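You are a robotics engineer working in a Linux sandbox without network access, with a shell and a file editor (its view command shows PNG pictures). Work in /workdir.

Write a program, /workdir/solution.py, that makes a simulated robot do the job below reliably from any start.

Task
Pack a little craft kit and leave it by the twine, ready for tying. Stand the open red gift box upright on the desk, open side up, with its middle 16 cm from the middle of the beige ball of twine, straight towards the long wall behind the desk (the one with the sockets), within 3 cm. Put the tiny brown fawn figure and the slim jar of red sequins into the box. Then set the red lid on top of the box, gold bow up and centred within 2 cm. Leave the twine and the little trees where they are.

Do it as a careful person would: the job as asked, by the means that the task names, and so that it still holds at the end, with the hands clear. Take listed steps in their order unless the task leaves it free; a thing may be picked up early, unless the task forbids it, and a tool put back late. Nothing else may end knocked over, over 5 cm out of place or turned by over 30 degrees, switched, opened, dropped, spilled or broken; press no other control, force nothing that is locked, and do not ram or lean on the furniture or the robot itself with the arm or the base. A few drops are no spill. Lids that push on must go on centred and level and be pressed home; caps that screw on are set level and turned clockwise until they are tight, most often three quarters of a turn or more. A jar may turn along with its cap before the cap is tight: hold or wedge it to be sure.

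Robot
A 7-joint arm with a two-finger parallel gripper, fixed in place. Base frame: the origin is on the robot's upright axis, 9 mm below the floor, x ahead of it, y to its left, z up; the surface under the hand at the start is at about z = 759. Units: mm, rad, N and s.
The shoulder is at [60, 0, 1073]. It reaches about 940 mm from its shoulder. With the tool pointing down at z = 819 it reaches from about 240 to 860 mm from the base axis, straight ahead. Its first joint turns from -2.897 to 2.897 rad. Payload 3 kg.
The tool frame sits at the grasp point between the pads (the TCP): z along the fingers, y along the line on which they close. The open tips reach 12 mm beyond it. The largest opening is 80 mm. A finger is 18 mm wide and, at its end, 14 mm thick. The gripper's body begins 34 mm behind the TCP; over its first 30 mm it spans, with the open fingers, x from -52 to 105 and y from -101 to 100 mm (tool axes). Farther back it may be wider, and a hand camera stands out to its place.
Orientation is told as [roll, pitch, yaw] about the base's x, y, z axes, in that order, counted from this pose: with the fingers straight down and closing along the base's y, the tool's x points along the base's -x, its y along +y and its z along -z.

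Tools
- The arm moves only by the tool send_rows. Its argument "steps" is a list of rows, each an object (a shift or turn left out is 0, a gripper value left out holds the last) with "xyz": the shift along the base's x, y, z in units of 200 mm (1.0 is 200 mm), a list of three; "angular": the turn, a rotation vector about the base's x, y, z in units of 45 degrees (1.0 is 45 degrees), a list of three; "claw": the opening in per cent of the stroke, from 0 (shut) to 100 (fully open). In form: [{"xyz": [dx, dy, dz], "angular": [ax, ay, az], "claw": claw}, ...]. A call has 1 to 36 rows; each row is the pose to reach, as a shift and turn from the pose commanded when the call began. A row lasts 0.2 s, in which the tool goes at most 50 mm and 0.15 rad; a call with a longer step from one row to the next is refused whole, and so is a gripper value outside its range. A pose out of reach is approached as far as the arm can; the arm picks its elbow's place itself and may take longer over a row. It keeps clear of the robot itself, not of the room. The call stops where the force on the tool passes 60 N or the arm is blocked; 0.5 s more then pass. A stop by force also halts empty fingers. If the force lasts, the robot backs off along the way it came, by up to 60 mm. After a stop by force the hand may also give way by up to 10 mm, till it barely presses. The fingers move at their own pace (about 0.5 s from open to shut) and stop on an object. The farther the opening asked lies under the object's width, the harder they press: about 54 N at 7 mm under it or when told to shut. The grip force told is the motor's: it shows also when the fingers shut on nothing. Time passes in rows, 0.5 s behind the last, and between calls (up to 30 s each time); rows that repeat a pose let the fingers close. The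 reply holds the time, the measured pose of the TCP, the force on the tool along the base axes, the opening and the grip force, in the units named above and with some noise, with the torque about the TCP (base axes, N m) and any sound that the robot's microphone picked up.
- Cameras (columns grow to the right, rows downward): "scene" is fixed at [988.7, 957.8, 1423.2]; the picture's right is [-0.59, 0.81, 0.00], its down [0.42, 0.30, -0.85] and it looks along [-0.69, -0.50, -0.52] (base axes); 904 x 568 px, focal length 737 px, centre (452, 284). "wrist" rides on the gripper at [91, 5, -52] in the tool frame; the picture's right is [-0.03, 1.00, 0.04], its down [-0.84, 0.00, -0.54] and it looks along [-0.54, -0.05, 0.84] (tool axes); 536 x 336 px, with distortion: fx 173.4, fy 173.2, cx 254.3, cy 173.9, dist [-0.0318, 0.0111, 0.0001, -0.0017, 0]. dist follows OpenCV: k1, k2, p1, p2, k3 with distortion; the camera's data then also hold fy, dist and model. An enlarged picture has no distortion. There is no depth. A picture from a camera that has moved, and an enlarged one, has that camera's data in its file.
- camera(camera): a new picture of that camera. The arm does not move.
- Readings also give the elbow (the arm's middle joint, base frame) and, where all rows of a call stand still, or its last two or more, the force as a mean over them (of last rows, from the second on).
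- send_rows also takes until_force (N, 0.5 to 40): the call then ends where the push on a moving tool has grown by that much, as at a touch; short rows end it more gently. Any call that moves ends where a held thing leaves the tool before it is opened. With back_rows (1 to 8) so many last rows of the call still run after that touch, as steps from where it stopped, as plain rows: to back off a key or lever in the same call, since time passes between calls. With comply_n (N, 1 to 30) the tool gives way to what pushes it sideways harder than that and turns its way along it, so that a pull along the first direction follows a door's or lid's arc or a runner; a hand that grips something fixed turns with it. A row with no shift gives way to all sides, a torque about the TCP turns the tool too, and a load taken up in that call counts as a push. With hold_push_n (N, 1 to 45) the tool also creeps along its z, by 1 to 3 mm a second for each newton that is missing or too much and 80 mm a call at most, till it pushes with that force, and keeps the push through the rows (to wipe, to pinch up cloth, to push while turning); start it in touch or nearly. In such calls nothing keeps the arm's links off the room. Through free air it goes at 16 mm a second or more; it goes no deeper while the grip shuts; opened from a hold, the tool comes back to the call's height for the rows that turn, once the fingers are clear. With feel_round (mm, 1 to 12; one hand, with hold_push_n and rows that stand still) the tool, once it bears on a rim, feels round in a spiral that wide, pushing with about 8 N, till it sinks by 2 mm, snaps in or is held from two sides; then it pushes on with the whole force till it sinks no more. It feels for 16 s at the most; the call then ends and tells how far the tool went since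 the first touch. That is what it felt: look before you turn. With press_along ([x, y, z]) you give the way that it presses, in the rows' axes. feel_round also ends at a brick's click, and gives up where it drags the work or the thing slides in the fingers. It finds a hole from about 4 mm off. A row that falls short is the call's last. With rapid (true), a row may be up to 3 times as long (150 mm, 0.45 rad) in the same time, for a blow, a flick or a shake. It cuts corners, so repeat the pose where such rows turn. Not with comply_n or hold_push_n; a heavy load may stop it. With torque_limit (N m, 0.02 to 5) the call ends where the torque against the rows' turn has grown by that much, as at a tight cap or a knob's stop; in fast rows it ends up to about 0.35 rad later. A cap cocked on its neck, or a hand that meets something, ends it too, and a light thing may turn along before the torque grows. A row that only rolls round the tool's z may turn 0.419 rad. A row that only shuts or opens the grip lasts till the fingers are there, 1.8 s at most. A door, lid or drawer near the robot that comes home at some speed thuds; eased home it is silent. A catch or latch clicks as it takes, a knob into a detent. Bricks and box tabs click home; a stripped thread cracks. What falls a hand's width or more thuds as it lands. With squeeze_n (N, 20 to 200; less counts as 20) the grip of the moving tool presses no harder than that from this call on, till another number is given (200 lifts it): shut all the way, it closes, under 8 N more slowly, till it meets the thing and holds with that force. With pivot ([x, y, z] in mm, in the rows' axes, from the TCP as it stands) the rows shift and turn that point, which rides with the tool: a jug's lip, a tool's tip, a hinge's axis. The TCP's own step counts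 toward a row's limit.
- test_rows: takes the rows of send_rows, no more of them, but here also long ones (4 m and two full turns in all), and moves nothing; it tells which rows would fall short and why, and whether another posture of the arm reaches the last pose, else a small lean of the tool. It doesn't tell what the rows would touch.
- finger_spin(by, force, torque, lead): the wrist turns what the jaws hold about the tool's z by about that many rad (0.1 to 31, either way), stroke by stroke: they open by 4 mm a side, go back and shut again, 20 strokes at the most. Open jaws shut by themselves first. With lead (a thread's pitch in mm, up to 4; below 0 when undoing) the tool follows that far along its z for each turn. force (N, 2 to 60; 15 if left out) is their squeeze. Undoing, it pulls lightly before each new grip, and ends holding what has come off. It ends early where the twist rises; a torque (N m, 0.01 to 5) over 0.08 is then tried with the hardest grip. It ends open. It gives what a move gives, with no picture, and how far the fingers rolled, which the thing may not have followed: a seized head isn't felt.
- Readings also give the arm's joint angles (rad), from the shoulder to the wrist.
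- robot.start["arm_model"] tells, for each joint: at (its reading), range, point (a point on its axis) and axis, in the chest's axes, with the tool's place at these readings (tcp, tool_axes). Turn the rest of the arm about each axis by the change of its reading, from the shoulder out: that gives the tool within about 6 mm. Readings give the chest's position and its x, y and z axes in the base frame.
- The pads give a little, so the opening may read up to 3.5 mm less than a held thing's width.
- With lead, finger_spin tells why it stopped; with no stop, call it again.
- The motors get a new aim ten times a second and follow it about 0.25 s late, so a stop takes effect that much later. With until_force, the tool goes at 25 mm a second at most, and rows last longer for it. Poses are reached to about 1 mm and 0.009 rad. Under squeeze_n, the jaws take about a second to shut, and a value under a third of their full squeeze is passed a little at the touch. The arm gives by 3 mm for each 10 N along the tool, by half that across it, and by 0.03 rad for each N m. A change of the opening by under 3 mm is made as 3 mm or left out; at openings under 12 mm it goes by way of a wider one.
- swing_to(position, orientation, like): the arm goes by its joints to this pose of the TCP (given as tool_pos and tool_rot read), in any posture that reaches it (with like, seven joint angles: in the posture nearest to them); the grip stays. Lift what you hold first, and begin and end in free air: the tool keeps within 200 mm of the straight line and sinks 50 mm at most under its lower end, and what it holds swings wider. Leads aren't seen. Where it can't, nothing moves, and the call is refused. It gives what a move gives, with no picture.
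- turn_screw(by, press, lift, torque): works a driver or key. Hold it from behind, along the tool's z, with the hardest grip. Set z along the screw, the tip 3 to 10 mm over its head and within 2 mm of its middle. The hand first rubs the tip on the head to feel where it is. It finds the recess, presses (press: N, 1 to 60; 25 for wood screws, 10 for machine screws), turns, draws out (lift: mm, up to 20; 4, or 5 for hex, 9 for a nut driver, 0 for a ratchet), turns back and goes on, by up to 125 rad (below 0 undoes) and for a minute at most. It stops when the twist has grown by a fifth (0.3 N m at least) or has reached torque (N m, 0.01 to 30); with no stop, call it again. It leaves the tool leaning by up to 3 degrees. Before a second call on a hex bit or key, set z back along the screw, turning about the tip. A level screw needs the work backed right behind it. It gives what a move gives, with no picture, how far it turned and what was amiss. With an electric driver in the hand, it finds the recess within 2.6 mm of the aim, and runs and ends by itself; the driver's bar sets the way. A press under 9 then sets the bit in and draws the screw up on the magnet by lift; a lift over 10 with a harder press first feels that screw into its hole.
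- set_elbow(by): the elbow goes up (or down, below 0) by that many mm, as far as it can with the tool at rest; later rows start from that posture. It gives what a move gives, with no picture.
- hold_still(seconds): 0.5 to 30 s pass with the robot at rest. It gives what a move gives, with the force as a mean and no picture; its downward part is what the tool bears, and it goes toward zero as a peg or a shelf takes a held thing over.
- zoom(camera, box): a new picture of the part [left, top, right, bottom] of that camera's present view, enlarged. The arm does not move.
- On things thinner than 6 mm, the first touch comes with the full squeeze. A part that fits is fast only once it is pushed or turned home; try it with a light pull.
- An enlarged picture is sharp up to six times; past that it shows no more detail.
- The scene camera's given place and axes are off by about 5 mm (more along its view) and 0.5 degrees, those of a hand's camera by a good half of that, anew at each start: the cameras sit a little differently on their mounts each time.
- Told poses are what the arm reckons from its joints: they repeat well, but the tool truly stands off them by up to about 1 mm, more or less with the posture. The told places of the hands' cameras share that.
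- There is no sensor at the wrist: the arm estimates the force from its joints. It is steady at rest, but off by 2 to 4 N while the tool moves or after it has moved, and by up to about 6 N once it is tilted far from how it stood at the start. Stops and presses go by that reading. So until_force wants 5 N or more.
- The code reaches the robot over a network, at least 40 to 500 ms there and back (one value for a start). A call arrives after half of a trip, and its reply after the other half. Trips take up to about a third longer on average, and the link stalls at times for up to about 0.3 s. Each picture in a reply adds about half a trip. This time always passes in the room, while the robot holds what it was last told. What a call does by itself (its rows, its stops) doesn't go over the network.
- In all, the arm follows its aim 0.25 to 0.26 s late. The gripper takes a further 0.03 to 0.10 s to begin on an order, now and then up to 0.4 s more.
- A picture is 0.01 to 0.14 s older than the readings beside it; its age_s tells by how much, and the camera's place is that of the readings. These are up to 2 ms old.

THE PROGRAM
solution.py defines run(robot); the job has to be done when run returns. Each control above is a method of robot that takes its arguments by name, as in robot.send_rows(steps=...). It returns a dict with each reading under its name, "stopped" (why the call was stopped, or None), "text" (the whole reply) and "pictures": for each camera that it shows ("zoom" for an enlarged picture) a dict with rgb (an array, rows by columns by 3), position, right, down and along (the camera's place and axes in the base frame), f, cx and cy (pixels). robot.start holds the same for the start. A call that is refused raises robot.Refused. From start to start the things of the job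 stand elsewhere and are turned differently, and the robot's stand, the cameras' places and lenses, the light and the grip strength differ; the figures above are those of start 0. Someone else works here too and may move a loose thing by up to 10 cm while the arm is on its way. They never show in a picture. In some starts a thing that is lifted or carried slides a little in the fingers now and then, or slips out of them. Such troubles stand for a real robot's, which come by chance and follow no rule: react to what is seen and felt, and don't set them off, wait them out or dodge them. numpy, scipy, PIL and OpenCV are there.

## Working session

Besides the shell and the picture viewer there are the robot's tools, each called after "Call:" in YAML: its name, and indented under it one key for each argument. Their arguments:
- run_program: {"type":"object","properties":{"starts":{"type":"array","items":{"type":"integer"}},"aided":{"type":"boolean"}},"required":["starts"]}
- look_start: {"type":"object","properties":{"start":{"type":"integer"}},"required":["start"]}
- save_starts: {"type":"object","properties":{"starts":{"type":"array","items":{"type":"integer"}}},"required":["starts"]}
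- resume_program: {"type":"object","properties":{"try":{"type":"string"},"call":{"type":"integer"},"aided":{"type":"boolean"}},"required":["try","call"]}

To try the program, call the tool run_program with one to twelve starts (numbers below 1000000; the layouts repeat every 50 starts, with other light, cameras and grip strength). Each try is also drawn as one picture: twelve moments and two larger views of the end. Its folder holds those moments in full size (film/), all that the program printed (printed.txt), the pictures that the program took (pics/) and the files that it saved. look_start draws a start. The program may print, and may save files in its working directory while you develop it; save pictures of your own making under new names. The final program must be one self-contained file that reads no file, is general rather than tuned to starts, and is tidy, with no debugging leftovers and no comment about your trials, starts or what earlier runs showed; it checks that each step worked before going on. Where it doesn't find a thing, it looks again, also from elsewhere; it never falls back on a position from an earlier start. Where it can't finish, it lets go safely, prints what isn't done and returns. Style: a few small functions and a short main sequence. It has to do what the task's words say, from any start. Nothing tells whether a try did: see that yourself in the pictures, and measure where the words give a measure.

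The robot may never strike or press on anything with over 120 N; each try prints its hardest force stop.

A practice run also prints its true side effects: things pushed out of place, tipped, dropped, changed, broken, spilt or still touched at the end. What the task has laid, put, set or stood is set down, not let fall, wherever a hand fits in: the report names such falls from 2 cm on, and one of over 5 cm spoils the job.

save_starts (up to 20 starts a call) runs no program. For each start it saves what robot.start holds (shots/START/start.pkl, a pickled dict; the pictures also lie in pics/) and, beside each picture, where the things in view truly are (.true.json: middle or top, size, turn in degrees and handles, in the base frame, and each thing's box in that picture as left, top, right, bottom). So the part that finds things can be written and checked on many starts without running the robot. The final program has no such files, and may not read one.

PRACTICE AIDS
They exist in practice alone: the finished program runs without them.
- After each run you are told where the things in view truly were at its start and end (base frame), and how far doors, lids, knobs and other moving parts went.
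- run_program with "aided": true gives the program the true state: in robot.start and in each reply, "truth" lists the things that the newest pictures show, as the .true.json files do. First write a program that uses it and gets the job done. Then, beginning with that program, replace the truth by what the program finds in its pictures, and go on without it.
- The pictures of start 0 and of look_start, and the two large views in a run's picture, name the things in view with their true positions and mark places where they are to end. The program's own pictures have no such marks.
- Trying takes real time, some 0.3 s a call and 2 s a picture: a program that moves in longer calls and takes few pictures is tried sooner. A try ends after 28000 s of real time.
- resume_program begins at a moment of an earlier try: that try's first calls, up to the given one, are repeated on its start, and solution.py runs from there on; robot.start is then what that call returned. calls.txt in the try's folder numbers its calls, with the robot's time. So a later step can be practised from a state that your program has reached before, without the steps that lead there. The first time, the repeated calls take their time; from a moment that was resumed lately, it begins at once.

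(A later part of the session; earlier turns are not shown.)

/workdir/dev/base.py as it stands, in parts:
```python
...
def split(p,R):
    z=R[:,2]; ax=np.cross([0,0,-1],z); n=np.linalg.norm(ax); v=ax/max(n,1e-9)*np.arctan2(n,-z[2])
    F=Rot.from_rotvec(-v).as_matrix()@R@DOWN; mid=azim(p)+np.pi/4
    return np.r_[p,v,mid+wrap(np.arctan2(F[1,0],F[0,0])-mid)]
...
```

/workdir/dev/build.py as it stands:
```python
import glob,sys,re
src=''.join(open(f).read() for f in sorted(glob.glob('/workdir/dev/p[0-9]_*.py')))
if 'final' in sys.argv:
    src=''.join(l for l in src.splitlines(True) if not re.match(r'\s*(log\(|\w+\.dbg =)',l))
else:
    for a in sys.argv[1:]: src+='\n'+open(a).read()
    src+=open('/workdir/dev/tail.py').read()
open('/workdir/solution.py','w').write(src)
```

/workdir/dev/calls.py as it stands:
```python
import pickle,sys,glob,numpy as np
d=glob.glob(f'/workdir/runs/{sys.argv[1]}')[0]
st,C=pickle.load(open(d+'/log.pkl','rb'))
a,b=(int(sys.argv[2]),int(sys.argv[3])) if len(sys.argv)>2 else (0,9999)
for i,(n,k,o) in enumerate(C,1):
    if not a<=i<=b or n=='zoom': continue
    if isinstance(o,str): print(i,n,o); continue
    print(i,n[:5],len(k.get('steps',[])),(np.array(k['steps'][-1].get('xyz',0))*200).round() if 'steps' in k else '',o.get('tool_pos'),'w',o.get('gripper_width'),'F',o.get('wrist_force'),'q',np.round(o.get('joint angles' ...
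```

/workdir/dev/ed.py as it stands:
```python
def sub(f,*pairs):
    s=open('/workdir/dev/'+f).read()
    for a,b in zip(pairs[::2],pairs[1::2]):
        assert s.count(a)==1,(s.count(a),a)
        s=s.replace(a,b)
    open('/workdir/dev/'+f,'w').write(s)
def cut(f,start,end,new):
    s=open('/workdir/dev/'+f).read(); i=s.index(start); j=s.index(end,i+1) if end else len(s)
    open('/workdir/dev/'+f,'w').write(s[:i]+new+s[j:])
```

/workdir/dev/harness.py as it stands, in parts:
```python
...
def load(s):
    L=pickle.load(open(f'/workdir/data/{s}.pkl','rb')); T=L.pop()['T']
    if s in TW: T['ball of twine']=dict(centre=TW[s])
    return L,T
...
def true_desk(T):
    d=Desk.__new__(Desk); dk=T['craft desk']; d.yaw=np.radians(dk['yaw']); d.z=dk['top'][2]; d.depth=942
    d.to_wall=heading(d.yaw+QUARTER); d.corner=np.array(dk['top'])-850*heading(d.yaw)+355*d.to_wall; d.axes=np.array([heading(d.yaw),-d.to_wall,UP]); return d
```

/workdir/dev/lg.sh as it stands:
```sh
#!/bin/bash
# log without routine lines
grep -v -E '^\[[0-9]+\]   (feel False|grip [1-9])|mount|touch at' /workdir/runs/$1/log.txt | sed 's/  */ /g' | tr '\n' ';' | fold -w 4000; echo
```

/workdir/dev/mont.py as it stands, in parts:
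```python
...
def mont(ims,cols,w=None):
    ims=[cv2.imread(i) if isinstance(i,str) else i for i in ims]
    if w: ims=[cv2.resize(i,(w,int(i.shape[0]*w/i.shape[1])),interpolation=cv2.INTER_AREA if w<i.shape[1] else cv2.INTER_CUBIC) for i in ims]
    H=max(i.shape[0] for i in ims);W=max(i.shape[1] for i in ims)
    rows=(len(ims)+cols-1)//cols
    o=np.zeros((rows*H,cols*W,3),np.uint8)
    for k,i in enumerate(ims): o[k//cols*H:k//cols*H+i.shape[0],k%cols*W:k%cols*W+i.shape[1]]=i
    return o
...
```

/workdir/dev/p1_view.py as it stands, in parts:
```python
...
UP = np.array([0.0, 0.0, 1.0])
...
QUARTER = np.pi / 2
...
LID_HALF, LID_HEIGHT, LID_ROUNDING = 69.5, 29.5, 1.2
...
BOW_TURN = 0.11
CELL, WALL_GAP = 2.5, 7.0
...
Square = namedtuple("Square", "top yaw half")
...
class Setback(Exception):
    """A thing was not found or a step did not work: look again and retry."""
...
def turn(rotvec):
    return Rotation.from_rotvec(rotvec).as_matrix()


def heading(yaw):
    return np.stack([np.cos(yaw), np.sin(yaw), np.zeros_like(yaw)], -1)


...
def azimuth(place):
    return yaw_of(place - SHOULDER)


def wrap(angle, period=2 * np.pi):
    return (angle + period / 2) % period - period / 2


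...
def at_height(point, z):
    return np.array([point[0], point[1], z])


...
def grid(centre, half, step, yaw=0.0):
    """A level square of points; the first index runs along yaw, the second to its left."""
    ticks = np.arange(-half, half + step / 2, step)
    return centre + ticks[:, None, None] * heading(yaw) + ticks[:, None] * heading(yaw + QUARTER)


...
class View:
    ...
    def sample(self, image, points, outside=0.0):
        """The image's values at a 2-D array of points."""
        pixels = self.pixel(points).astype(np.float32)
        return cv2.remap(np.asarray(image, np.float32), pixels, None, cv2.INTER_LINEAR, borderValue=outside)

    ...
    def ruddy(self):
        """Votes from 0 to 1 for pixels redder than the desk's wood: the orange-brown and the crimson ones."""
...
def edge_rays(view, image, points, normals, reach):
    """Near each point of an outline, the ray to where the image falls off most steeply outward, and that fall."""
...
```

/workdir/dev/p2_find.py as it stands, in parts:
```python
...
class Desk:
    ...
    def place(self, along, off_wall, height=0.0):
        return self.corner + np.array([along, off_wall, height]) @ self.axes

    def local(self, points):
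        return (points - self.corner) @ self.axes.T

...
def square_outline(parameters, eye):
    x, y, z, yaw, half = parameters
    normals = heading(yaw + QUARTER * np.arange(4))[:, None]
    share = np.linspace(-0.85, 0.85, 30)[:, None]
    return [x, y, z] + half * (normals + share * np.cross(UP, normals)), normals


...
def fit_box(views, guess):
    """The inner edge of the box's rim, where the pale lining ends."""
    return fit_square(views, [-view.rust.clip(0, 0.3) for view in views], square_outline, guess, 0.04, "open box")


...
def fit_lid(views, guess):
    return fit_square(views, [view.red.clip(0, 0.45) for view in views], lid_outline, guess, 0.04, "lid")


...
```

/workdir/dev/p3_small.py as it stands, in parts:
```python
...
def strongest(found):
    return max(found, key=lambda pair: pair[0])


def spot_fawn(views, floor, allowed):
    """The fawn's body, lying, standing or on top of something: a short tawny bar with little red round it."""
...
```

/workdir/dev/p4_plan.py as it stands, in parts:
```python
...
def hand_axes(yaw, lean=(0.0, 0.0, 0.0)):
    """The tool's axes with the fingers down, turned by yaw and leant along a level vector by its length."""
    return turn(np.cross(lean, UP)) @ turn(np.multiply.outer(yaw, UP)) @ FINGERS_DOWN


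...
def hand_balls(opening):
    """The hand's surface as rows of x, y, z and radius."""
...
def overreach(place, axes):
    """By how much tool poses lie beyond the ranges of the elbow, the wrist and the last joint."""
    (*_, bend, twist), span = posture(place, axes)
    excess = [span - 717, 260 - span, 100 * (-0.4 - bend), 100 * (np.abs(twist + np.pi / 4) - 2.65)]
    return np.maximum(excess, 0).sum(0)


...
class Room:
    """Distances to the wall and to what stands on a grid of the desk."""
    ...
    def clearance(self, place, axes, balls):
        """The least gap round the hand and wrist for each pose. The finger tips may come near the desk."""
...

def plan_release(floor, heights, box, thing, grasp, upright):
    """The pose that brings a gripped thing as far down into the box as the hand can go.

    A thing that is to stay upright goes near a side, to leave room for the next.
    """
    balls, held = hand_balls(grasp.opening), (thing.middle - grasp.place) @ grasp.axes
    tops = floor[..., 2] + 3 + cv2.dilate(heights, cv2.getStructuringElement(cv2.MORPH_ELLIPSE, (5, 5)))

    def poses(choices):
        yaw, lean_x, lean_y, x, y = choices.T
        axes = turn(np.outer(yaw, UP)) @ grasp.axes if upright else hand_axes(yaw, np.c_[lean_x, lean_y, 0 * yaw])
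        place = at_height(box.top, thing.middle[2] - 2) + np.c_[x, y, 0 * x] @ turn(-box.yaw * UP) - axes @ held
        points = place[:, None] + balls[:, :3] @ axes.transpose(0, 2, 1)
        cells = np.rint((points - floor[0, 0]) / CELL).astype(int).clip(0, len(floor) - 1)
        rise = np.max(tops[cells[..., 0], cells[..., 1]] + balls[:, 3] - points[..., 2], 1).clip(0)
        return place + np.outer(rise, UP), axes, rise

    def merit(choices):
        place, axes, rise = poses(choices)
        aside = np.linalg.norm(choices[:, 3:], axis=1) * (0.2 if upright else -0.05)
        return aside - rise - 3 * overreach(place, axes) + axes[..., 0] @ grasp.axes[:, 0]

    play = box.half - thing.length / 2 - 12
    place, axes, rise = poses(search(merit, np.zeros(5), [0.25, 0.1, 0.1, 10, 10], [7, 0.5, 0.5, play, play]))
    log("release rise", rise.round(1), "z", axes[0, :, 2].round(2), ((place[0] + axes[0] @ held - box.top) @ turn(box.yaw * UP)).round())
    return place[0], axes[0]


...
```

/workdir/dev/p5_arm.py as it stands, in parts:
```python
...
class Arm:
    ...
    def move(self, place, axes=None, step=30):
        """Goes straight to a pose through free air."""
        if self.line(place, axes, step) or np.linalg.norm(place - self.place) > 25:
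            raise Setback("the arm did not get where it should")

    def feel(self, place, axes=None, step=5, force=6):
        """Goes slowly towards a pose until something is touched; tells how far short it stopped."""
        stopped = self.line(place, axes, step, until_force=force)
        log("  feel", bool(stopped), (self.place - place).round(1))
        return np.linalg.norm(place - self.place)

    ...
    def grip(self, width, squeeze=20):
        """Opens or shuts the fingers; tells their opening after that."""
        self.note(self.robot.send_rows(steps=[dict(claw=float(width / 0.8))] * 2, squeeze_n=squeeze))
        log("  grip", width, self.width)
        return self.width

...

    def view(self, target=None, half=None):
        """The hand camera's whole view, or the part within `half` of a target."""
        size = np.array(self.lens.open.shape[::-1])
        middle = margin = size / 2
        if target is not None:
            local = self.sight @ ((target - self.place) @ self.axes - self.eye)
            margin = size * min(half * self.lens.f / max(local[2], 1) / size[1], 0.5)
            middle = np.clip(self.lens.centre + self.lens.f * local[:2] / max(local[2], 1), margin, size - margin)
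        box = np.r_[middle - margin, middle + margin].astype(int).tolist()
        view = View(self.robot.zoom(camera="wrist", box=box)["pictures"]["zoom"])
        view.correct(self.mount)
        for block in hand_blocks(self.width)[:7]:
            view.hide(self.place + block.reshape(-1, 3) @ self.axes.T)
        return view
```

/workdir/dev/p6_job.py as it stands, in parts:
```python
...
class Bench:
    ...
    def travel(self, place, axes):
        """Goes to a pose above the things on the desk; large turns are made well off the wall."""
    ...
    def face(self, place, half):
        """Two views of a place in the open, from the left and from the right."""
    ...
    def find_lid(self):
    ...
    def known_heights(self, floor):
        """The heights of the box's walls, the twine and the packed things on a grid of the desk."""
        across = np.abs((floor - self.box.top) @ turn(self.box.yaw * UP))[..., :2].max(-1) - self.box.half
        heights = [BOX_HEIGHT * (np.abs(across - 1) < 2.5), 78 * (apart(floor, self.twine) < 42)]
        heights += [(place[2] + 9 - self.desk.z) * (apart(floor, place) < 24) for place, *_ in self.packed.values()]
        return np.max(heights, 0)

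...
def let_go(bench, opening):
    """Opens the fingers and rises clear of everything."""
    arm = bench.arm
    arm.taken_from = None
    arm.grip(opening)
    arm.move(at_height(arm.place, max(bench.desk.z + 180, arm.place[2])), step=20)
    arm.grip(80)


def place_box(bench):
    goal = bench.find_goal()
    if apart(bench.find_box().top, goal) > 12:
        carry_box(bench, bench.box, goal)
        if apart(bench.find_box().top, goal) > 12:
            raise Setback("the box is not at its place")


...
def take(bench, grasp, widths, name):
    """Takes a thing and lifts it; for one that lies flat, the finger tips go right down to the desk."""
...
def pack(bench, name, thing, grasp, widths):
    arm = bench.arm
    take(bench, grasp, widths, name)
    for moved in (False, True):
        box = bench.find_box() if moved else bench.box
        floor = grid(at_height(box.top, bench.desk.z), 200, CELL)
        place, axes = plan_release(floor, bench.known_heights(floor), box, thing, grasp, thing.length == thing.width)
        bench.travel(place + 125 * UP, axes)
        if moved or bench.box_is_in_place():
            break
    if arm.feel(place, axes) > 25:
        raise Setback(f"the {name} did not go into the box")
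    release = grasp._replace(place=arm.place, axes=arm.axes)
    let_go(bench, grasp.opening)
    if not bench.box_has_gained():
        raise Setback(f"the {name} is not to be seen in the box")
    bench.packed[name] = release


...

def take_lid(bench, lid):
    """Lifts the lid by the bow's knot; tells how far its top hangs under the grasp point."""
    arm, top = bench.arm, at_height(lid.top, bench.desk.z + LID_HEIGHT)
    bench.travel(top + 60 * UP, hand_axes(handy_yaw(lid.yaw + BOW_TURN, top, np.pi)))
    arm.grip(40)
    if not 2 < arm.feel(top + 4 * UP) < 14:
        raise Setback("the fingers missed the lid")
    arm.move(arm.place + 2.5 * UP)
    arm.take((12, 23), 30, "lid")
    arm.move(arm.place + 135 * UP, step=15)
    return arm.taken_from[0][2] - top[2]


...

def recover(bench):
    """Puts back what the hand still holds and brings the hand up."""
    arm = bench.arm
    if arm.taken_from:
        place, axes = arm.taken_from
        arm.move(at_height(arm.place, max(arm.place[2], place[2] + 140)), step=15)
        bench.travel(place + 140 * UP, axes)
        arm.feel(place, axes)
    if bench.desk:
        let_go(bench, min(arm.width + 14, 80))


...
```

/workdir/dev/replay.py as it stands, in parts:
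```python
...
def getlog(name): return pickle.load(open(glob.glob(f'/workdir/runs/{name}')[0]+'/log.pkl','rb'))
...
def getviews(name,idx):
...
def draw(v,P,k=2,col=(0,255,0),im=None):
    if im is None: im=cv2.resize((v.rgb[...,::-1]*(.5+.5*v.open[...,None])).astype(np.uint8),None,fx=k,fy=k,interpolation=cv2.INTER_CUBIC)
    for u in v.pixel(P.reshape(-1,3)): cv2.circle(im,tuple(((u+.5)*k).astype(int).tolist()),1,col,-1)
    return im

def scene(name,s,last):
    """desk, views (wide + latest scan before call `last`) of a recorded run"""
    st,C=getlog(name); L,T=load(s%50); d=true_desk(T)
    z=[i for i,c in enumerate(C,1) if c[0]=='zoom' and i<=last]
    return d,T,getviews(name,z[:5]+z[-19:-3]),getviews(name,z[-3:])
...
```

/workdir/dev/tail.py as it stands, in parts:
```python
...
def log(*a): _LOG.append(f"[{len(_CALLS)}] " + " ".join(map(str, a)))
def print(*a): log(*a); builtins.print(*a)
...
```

View /tmp/a.png

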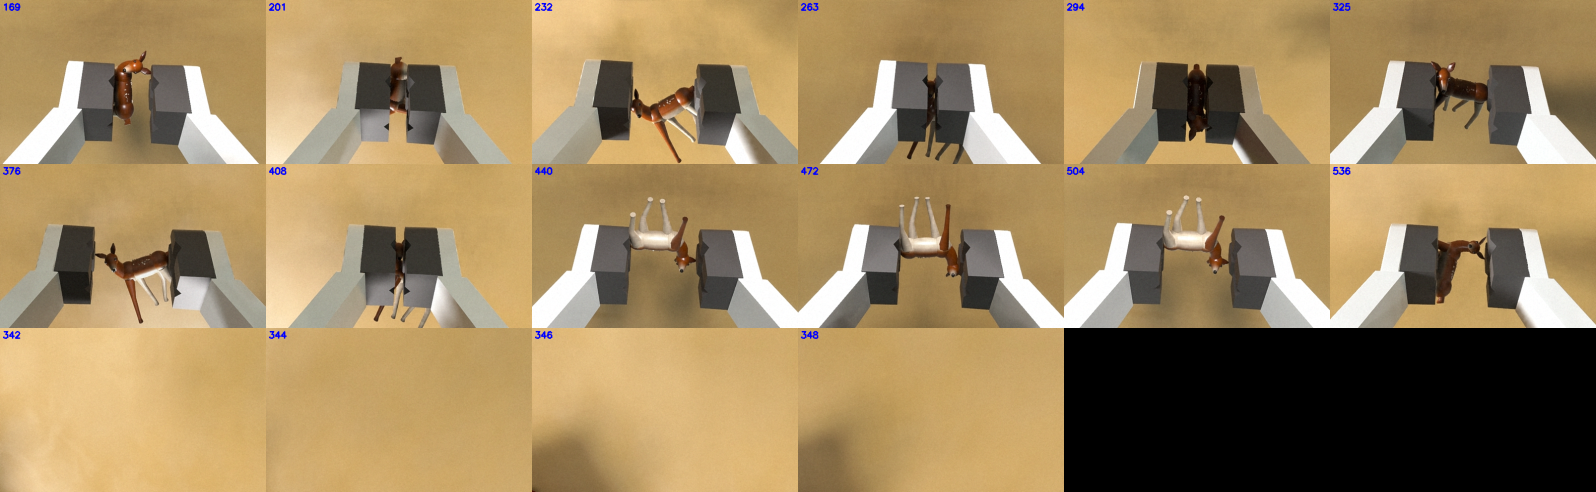

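```bash
cd /workdir/dev; python3 - <<'E'
import json
for s in (6,7,15):
    print(s,{(tuple(t['centre'][:2]),t['yaw']) for c in('scene','wrist') for t in json.load(open(f'../shots/{s}/pics/000_{c}.true.json'))['things'] if 'pine' in t['name']})
E
cat > /tmp/e.py <<'E'
from ed import *
open('p4_plan.py','a').write('''

def plan_lid(room, lid, box):
    """The hand's axes for taking the lid by its knot, and the turn that squares it with the box, leaning only for reach."""
    balls, knot = hand_balls(40), lid.top + 14 * UP
    over_box = box.top + 70 * UP + 15 * heading(azimuth(box.top))
    plans = []
    for side, lean, quarters in itertools.product((0, np.pi), (0, 0.15, -0.15, 0.3, -0.3), range(4)):
        yaw, twist = lid.yaw + BOW_TURN + side, wrap(box.yaw - lid.yaw + quarters * QUARTER)
        axes = hand_axes(yaw, lean * heading(yaw))
        turned = turn(twist * UP) @ axes
        strain = overreach(np.array([knot, knot, over_box]), np.array([axes, turned, turned])).sum()
        awkward = 20 * abs(lean) + abs(twist) + abs(wrap(yaw + twist - azimuth(box.top)))
        plans.append((min(room.clearance(knot[None], axes[None], balls)[0], 15) - 3 * strain - awkward, (axes, twist)))
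    log("lid plan %.1f" % strongest(plans)[0], strongest(plans)[1][0][:, 2].round(2), round(strongest(plans)[1][1], 2))
    return strongest(plans)[1]
''')
cut('p6_job.py','def take_lid','def recover','''def take_lid(bench, lid, box):
    """Lifts the lid by the bow's knot; tells the middle of its mouth in the tool frame and the axes that square it."""
    arm, top = bench.arm, at_height(lid.top, bench.desk.z + LID_HEIGHT)
    floor = grid(at_height(top, bench.desk.z), 200, CELL)
    axes, twist = plan_lid(Room(bench.desk, floor, bench.known_heights(floor)), lid, box)
    knot = top + 10 * axes[:, 2] * [1, 1, 0]
    bench.travel(knot + 130 * UP, axes)
    arm.grip(40)
    arm.move(knot + 75 * UP)
    if not 2 < arm.feel(knot + 5 * UP, axes) < 14:
        raise Setback("the fingers missed the lid")
    arm.move(arm.place + 2 * UP)
    arm.take((12, 23), 30, "lid")
    hang = arm.place[2] - top[2]
    arm.move(arm.place + 130 * UP, step=20)
    bench.travel(arm.place, turn(twist * UP) @ axes)
    held = fit_lid([arm.view()], Square(arm.place - hang * UP, lid.yaw + twist, LID_HALF))
    log("held", (held.top - arm.place + hang * UP).round(1), np.degrees(held.yaw - lid.yaw - twist).round(1), held.half.round(1))
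    mouth = (at_height(held.top, arm.place[2] - hang - LID_HEIGHT) - arm.place) @ arm.axes
    return mouth, turn(wrap(box.yaw - held.yaw, QUARTER) * UP) @ arm.axes


def seat_lid(bench, box, mouth, level):
    """Hooks one corner of the tilted lid over the box, nudges the box into it, levels the lid and presses it home."""
    arm = bench.arm
    corner = min(heading(box.yaw + QUARTER * np.arange(0.5, 4)), key=lambda way: way @ bench.desk.axes[:2].sum(0))
    arm.move(box.top + 8 * corner + 33 * UP - level @ mouth, level, 25)
    for aside, height, tilt in ((8, 25, 0.17), (8, 5, 0.17), (-6, 5, 0.17), (-9, -3, 0), (-9, -32, 0)):
        axes = turn(tilt * np.cross(UP, corner)) @ level
        short = arm.feel(box.top + aside * corner + height * UP - axes @ mouth, axes, 3)
    if short > 11:
        raise Setback("the lid did not go on")


def close_box(bench):
    place_box(bench)
    box = bench.box
    seat_lid(bench, box, *take_lid(bench, bench.find_lid(), box))
    let_go(bench, 40)
    lid = fit_lid(bench.face(box.top, 120), Square(box.top + 2 * UP, box.yaw, LID_HALF))
    log("closed", (lid.top - box.top).round(1), lid.half.round(1))


''')
sub('p6_job.py','''    arm = bench.arm
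    take(bench, grasp, widths, name)
    for moved''','''    arm, upright = bench.arm, thing.length == thing.width
    take(bench, grasp, widths, name)
    for moved''','box, thing, grasp, thing.length == thing.width)','box, thing, grasp, upright)',
'''    let_go(bench, grasp.opening)
    if not bench.box_has''','''    if not upright:
        arm.shed(grasp.opening)
    let_go(bench, grasp.opening)
    if not bench.box_has''')
sub('p5_arm.py','''    def view(self''','''    def shed(self, opening):
        """Lets go of a thing, and shuts the fingers again to feel that it does not cling to one."""
        self.taken_from = None
        for _ in range(4):
            self.grip(opening)
            if self.grip(0) < 1:
                break

    def view(self''')
E
PYTHONPATH=$PYTHONPATH:. python3 /tmp/e.py; python3 build.py
```

```text
6 set()
7 set()
15 set()
```

Call:
run_program:
  starts: [8,13,15]

```text
start 8: the program ran to its end; ended at 801 s after 459 calls; force stops 1, the hardest at 60 N; side effects: berry was pushed out of place; berry was pushed out of place; berry was pushed out of place; berry was pushed out of place; berry was pushed out of place; berry was pushed out of place; picture: runs/026_start8/film.png
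truly, at the start (base frame, mm): gift box middle [263.0, 412.0, 804.0], turned -105.0 degrees; craft desk top [658.0, 1074.0, 756.0], turned 45.0 degrees; fawn figurine middle [34.0, 899.0, 769.0], turned 64.0 degrees; sequin jar middle [81.0, 872.0, 794.0], turned 49.0 degrees; box lid middle [450.0, 226.0, 781.0], turned 116.0 degrees; ball of twine middle [511.0, 466.0, 792.0], turned 45.0 degrees; white pom-pom middle [150.0, 491.0, 761.0], turned 45.0 degrees; white pom-pom middle [161.0, 509.0, 761.0], turned 44.0 degrees; white pom-pom middle [167.0, 517.0, 760.0], turned 45.0 degrees; white pom-pom middle [172.0, 525.0, 760.0], turned 45.0 degrees; white pom-pom middle [147.0, 501.0, 761.0], turned 45.0 degrees; white pom-pom middle [178.0, 533.0, 760.0], turned 45.0 degrees; white pom-pom middle [183.0, 541.0, 760.0], turned 45.0 degrees; white pom-pom middle [158.0, 518.0, 760.0], turned 44.0 degrees; white pom-pom middle [163.0, 526.0, 760.0], turned 45.0 degrees; white pom-pom middle [188.0, 550.0, 761.0], turned 45.0 degrees
truly, at the end (base frame, mm): gift box middle [406.0, 578.0, 804.0], turned -135.0 degrees; craft desk top [658.0, 1074.0, 756.0], turned 45.0 degrees; fawn figurine middle [-8.0, 890.0, 759.0], turned 39.0 degrees; box lid middle [407.0, 578.0, 852.0], turned 45.0 degrees; wired craft berry middle [448.0, 556.0, 865.0], turned 146.0 degrees; wired craft berry middle [466.0, 567.0, 868.0], turned 73.0 degrees; wired craft berry middle [463.0, 568.0, 867.0], turned 8.0 degrees; wired craft berry middle [455.0, 575.0, 867.0], turned -170.0 degrees; wired craft berry middle [462.0, 551.0, 868.0], turned 100.0 degrees; wired craft berry middle [443.0, 549.0, 864.0], turned 128.0 degrees; berry zip bag middle [448.0, 564.0, 862.0];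 wired craft berry middle [466.0, 547.0, 868.0], turned -176.0 degrees; wired craft berry middle [474.0, 554.0, 861.0], turned -72.0 degrees; wired craft berry middle [462.0, 548.0, 865.0], turned 13.0 degrees; wired craft berry middle [458.0, 552.0, 860.0], turned -11.0 degrees; wired craft berry middle [446.0, 563.0, 859.0], turned -171.0 degrees
Setback: a thing slipped out of the fingers.
Setback: the fingers missed the lid.
Setback: the fingers missed the lid.
Setback: the fingers missed the lid.
Setback: the lid was not found.
The kit is packed.

start 13: the program ran to its end; ended at 454 s after 305 calls; force stops 0; side effects: none; picture: runs/026_start13/film.png
truly, at the start (base frame, mm): gift box middle [418.0, 408.0, 792.0], turned 52.0 degrees; craft desk top [700.0, 1033.0, 743.0], turned 42.0 degrees; fawn figurine middle [146.0, 895.0, 758.0], turned 31.0 degrees; sequin jar middle [106.0, 860.0, 781.0], turned 31.0 degrees; box lid middle [567.0, 254.0, 769.0], turned -51.0 degrees; white pom-pom middle [170.0, 471.0, 749.0], turned 42.0 degrees; pom-pom zip bag middle [152.0, 530.0, 747.0]; white pom-pom middle [182.0, 488.0, 748.0], turned 42.0 degrees; berry zip bag middle [63.0, 599.0, 747.0]; light green pom-pom middle [174.0, 556.0, 748.0], turned 42.0 degrees; white pom-pom middle [187.0, 546.0, 748.0], turned 42.0 degrees; white pom-pom middle [205.0, 520.0, 748.0], turned 42.0 degrees; neon yellow pom-pom middle [195.0, 540.0, 748.0], turned 42.0 degrees; tall green bottle-brush tree middle [-4.0, 691.0, 795.0], turned 42.0 degrees; tinsel pipe cleaner middle [140.0, 606.0, 749.0]; white pom-pom middle [210.0, 528.0, 749.0], turned 42.0 degrees
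truly, at the end (base frame, mm): gift box middle [512.0, 623.0, 792.0], turned 42.0 degrees; craft desk top [700.0, 1033.0, 743.0], turned 42.0 degrees; box lid middle [512.0, 622.0, 840.0], turned -48.0 degrees; ball of twine middle [613.0, 507.0, 776.0], turned 42.0 degrees; white glue pot middle [663.0, 710.0, 766.0], turned 75.0 degrees; sponge middle [528.0, 795.0, 760.0]; glitter snowflake middle [399.0, 735.0, 746.0], turned 31.0 degrees; pine pick middle [322.0, 649.0, 760.0], turned 42.0 degrees; glitter snowflake middle [362.0, 722.0, 746.0], turned -143.0 degrees; pine pick middle [315.0, 705.0, 761.0], turned 42.0 degrees; pine pick middle [280.0, 623.0, 760.0], turned 42.0 degrees; glitter snowflake middle [368.0, 779.0, 747.0], turned -148.0 degrees; glitter snowflake middle [338.0, 748.0, 747.0], turned 11.0 degrees; glitter snowflake middle [320.0, 765.0, 747.0], turned 44.0 degrees; glitter snowflake middle [349.0, 802.0, 748.0], turned 11.0 degrees; pine pick middle [261.0, 681.0, 760.0], turned 42.0 degrees
The kit is packed.

start 15: the program ran to its end; ended at 587 s after 418 calls; force stops 0; side effects: tree blue tipped; tree mini tipped; tree mini was pushed out of place; tree blue was pushed out of place; picture: runs/026_start15/film.png
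truly, at the start (base frame, mm): gift box middle [344.0, 502.0, 792.0], turned -39.0 degrees; craft desk top [656.0, 1086.0, 743.0], turned 46.0 degrees; fawn figurine middle [29.0, 902.0, 757.0], turned -134.0 degrees; sequin jar middle [76.0, 886.0, 781.0], turned 56.0 degrees; box lid middle [656.0, 391.0, 769.0], turned -113.0 degrees
truly, at the end (base frame, mm): gift box middle [459.0, 725.0, 792.0], turned -44.0 degrees; craft desk top [656.0, 1086.0, 743.0], turned 46.0 degrees; fawn figurine middle [29.0, 902.0, 757.0], turned -134.0 degrees; sequin jar middle [71.0, 839.0, 758.0], turned 172.0 degrees; box lid middle [656.0, 391.0, 769.0], turned -113.0 degrees; ball of twine middle [575.0, 615.0, 779.0], turned 46.0 degrees
Setback: the open box was not found.
Setback: the open box was not found.
Setback: a thing slipped out of the fingers.
Setback: the jar was not found.
Setback: the jar was not found.
Not done: put the jar into the box; put the fawn into the box; set the lid on the box.
```

```bash
cd /workdir/dev; sed -i "s/|mount|touch at/|mount|touch at|twine|\\\\] box /" lg.sh; for s in 8 13 15; do echo == $s; ./lg.sh 026_start$s | cut -c100-2700; done; python3 calls.py 026_start15 | grep -B3 'left the' | sed 's/q .*\] //'
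```

```text
== 8
 81.4 871.1 830.8] [298. 95. 75.] 0.0;[112] grasp gap 12.7 mid [ 0. -0. 3.] lean 23 roll 0.00 along 0.97;[120] grip 0 27.6;[121] release rise [2.5] z [-0.27 0.27 -0.92] [ -7. -37. -25.];[128] release rise [2.5] z [-0.27 0.27 -0.92] [ 7. -37. -25.];[140] gain [213 0];[177] fawn 0.39 0.68 [ 34.8 901. 770.8] [285. 41. 15.] 69.0;[177] grasp gap -5.6 mid [-2. -2. 13.] lean 42 roll 0.13 along 0.47;[177] roomy [164. 54. 15.] [7.7];[177] stroke [ 1.95e+00 2.00e-02 7.50e-01 -2.29e+00 3.40e+01 5.98e+01] [26.1] [7.1 0. 0.4] tilt 23.0 to [226. 45. 15.];[185] grip 0 27.6;[186] Setback: a thing slipped out of the fingers.;[226] fawn 0.38 0.68 [ 34.8 901. 770.8] [285. 41. 15.] 69.0;[226] grasp gap -6.0 mid [-1. -2. 13.] lean 42 roll 0.13 along 0.48;[226] roomy [159. 54. 15.] [7.6];[226] stroke [ 1.95e+00 2.00e-02 7.50e-01 -2.30e+00 3.40e+01 5.98e+01] [24.9] [7.1 0. 0.4] tilt 23.0 to [226. 45. 15.];[234] grip 0 27.4;[289] fawn 0.31 0.28 [186. 900.7 780.8] [393. 147. 25.] 52.0;[294] fawn 0.30 0.36 [ 80. 609.1 759.8] [113. 280. 4.] 132.0;[294] grasp gap 2.5 mid [2. 0. 9.] lean 0 roll 0.00 along 1.00;[300] feel True [0.2 0.1 1.8];[301] feel True [0.7 0.3 5.4];[302] grip 0 8.8;[303] release rise [55.4] z [ 0. -0. -1.] [ -3. 10. -40.];[310] grip 0 2.2;[312] grip 0 1.6;[314] grip 0 1.6;[316] grip 0 1.6;[325] gain [89 0];[338] lid [451.4 225.8 784.7] 115.8;[338] lid plan 13.6 [ 0. 0. -1.] -1.24;[343] feel True [ 0.5 -0.8 19.7];[343] Setback: the fingers missed the lid.;[359] lid [451.1 225.5 784.9] 115.8;[359] lid plan 13.6 [ 0. 0. -1.] -1.24;[364] feel True [ 0. -0.1 22. ];[364] Setback: the fingers missed the lid.;[380] lid [451.1 225.7 785. ] 115.8;[380] lid plan 13.6 [ 0. 0. -1.] -1.24;[385] feel True [ 0.9 0.4 14.9];[385] Setback: the fingers missed the lid.;[401] lid [451.5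 225.8 784.8] 115.9;[401] lid plan 13.6 [ 0. 0. -1.] -1.24;[406] feel True [0.6 0.6 9. ];[408] grip 0 18.4;[413] Setback: the lid was not found.;[434] lid [453.6 226.2 785.1] 115.3;[434] lid plan 13.6 [ 0. 0. -1.] -1.23;[439] feel True [-0. 0.9 8.2];[441] grip 0 18.4;[446] held [-2.7 -0.3 1. ] -0.9 68.1;[452] feel True [ 0.4 -0.1 4.7];[459] closed [11.3 0.3 2.4] 69.5;[459] The kit is packed.;
== 13
.8 860.4 817.3] [295. 84. 75.] 0.0;[112] grasp gap 12.2 mid [-0. 0. 3.] lean 22 roll 0.00 along 0.90;[120] grip 0 27.9;[121] release rise [2.5] z [-0.26 0.28 -0.92] [ 7. -37. -26.];[128] release rise [2.5] z [-0.26 0.28 -0.92] [ 7. -37. -25.];[131] feel True [0.6 0.7 3.5];[140] gain [275 0];[178] fawn 0.43 0.57 [149.1 899.2 757.3] [354. 84. 15.] 34.0;[178] grasp gap -12.6 mid [ 6. 1. 11.] lean 45 roll -0.01 along 0.82;[178] roomy [320. 114. 15.] [3.5];[178] stroke [ 1.480e+00 3.000e-02 8.300e-01 -1.690e+00 3.400e+01 4.523e+01] [41.3] [7.1 0. 0.1] tilt 25.0 to [319. 114. 15.];[186] grip 0 27.9;[193] feel True [-0.1 0.3 1.9];[242] fawn 0.49 0.61 [150.4 852.4 757.3] [323. 120. 15.] 23.0;[242] grasp gap 5.0 mid [ 0. -0. 7.] lean 20 roll -0.22 along 0.31;[250] feel True [-0. -0.3 4.5];[251] grip 0 6.1;[252] release rise [46.2] z [ 0. -0. -1.] [ -1. 4. -39.];[259] grip 0 0.0;[268] gain [73 79];[281] lid [565.7 252.5 774.9] 128.8;[281] lid plan 13.5 [ 0. 0. -1.] 0.06;[286] feel True [1.1 0.7 7.9];[288] grip 0 17.7;[291] held [ 1.6 -1.3 3.5] -1.0 68.6;[297] feel True [ 0.2 -0.6 4.4];[305] closed [8.1 0.1 1.8] 69.9;[305] The kit is packed.;
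== 15
 79.7 886.1 816.1] [306. 82. 75.] 0.0;[112] grasp gap 12.2 mid [-0. 0. 4.] lean 30 roll 0.01 along 0.98;[120] grip 0 27.6;[121] release rise [7.1] z [ 0.35 0.36 -0.86] [-33. -6. -21.];[129] refind the open box was not found;[139] Setback: the open box was not found.;[183] jar 0.47 0.76 [ 79.7 886.8 816.1] [306. 81. 75.] 0.0;[183] grasp gap 12.2 mid [-0. 0. 3.] lean 31 roll -0.00 along 0.97;[191] grip 0 28.8;[192] release rise [7.6] z [ 0.36 0.37 -0.86] [-33. 6. -21.];[200] refind the open box was not found;[210] Setback: the open box was not found.;[254] jar 0.46 0.75 [ 83.9 890.3 816.1] [312. 82. 75.] 0.0;[254] grasp gap 13.1 mid [0. 0. 4.] lean 32 roll -0.00 along 0.99;[261] grip 0 27.4;[262] Setback: a thing slipped out of the fingers.;[302] jar 0.13 0.21 [193.9 845.9 816.1] [357. 191. 75.] 0.0;[307] jar 0.12 0.08 [411.6 763.1 816.1] [450. 405. 75.] 0.0;[335] jar 0.12 0.01 [454.9 826.6 816.1] [526. 391. 75.] 0.0;[339] jar 0.12 0.01 [639.7 374.5 816.1] [333. 840. 75.] 0.0;[339] Setback: the jar was not found.;[378] jar 0.14 0.21 [193.9 845.2 816.1] [356. 192. 75.] 0.0;[383] jar 0.13 0.07 [410.9 763.1 816.1] [450. 404. 75.] 0.0;[411] jar 0.12 0.01 [639.7 375.9 816.1] [334. 839. 75.] 0.0;[415] jar 0.12 0.01 [639. 373.8 816.1] [332. 840. 75.] 0.0;[415] Setback: the jar was not found.;[418] Not done: put the jar into the box; put the fawn into the box; set the lid on the box.;
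259 send_ 23 [   1.    0. -114.] [84.6, 888.0, 835.9] w 45.2 F [1.3, 0.3, -0.1] 
260 send_ 4 [ -0.  -0. -20.] [85.0, 887.9, 816.3] w 45.2 F [2.8, -0.5, -1.2] 
261 send_ 2 0 [84.5, 887.8, 816.5] w 27.4 F [2.3, -0.4, -0.6] 
262 send_ 7 [ -0.   0. 135.] [84.5, 887.9, 897.3] w 7.2 F [1.0, 0.5, 0.3] stopped in row 5: the held thing left the tool; th
```

```bash
cd /workdir/dev; cat > t5.py <<'E'
from replay import *
import re
ims=[]
for name,rng in(('026_start8',range(122,125)),('026_start13',range(122,125)),('026_start15',range(122,126)),('026_start15',range(127,130))):
    t=re.findall(r'\] box \[(.*)\] (.*)',open(f'../runs/{name}/log.txt').read())[1]
    v=getviews(name,rng)[0]; b=Square(np.array(t[0].split(),float),np.radians(float(t[1])),64)
    P,N=square_outline([*b.top,b.yaw,64],0)
    ims.append(draw(v,P,1))
    r,f=edge_rays(v,-v.rust.clip(0,.3),P,N,4); print((f>.04).sum(1),np.isfinite(f).sum(1),np.nanmedian(f,1))
    try: print(fit_box([v],b).top-b.top)
    except Setback as e: print(e)
d,T,W,I=scene('026_start8',8,289)
print(d.local(np.array([-8,890,759.])))
V=getviews('026_start8',range(250,285))[-16:]
print(spot_fawn(V,grid(np.array([-8,890,d.z]),40,2),True))
for v in (V[7],V[9]): ims+= [v.rgb[...,::-1].copy(),cv2.cvtColor((v.ruddy()[0]*255).astype(np.uint8),cv2.COLOR_GRAY2BGR)]
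cv2.imwrite('/tmp/a.png',mont(ims,4,400))
E
python3 t5.py
```

```text
[30  2 28 30] [30 30 30 30] [0.14 0.02 0.07 0.21]
the open box was not found
[30  0 29 30] [30 30 30 30] [0.16 0.02 0.08 0.2 ]
the open box was not found
[ 3 26 30 15] [30 30 30 30] [0.01 0.08 0.23 0.04]
the open box was not found
[10  7 22 10] [30 30 30 30] [0.03 0.02 0.14 0.04]
the open box was not found
[248.96  14.17   3.  ]
(np.float32(0.25789493), Small(middle=array([-12., 888., 760.]), yaw=np.float64(2.5), length=21.0, width=6.0))
```

View /tmp/a.png

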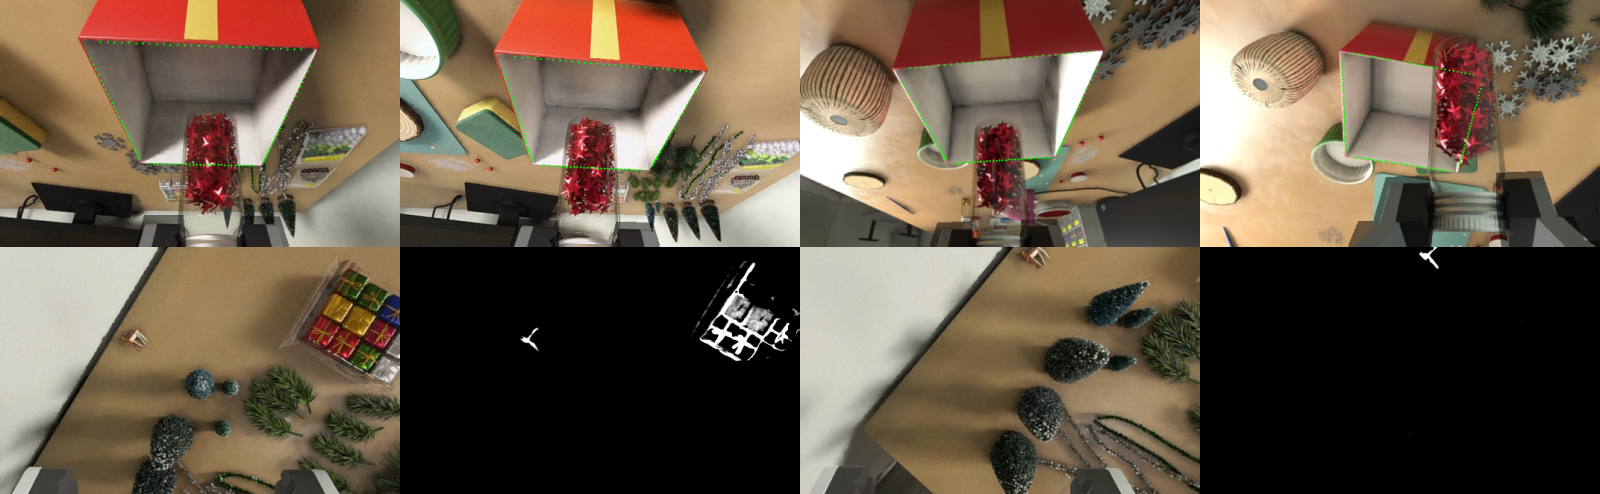

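```bash
cd /workdir/dev; cat > t5.py <<'E'
from replay import *
ims=[]
for name,s,late in(('026_start15',15,range(78,107)),('021_start6',6,range(145,171))):
    d=true_desk(load(s)[1]); st,C=getlog(name); z=[i for i,c in enumerate(C,1) if c[0]=='zoom']
    for V in (getviews(name,z[5:11]),getviews(name,late)[:6]):
        P=grid(d.place(300,400,12),120,0.8,d.yaw); ims.append(np.ascontiguousarray(np.rot90(V[3].sample(V[3].rgb[...,::-1],P))).astype(np.uint8))
cv2.imwrite('/tmp/a.png',mont(ims,4,300))
E
python3 t5.py
```

```text
(no output)
```

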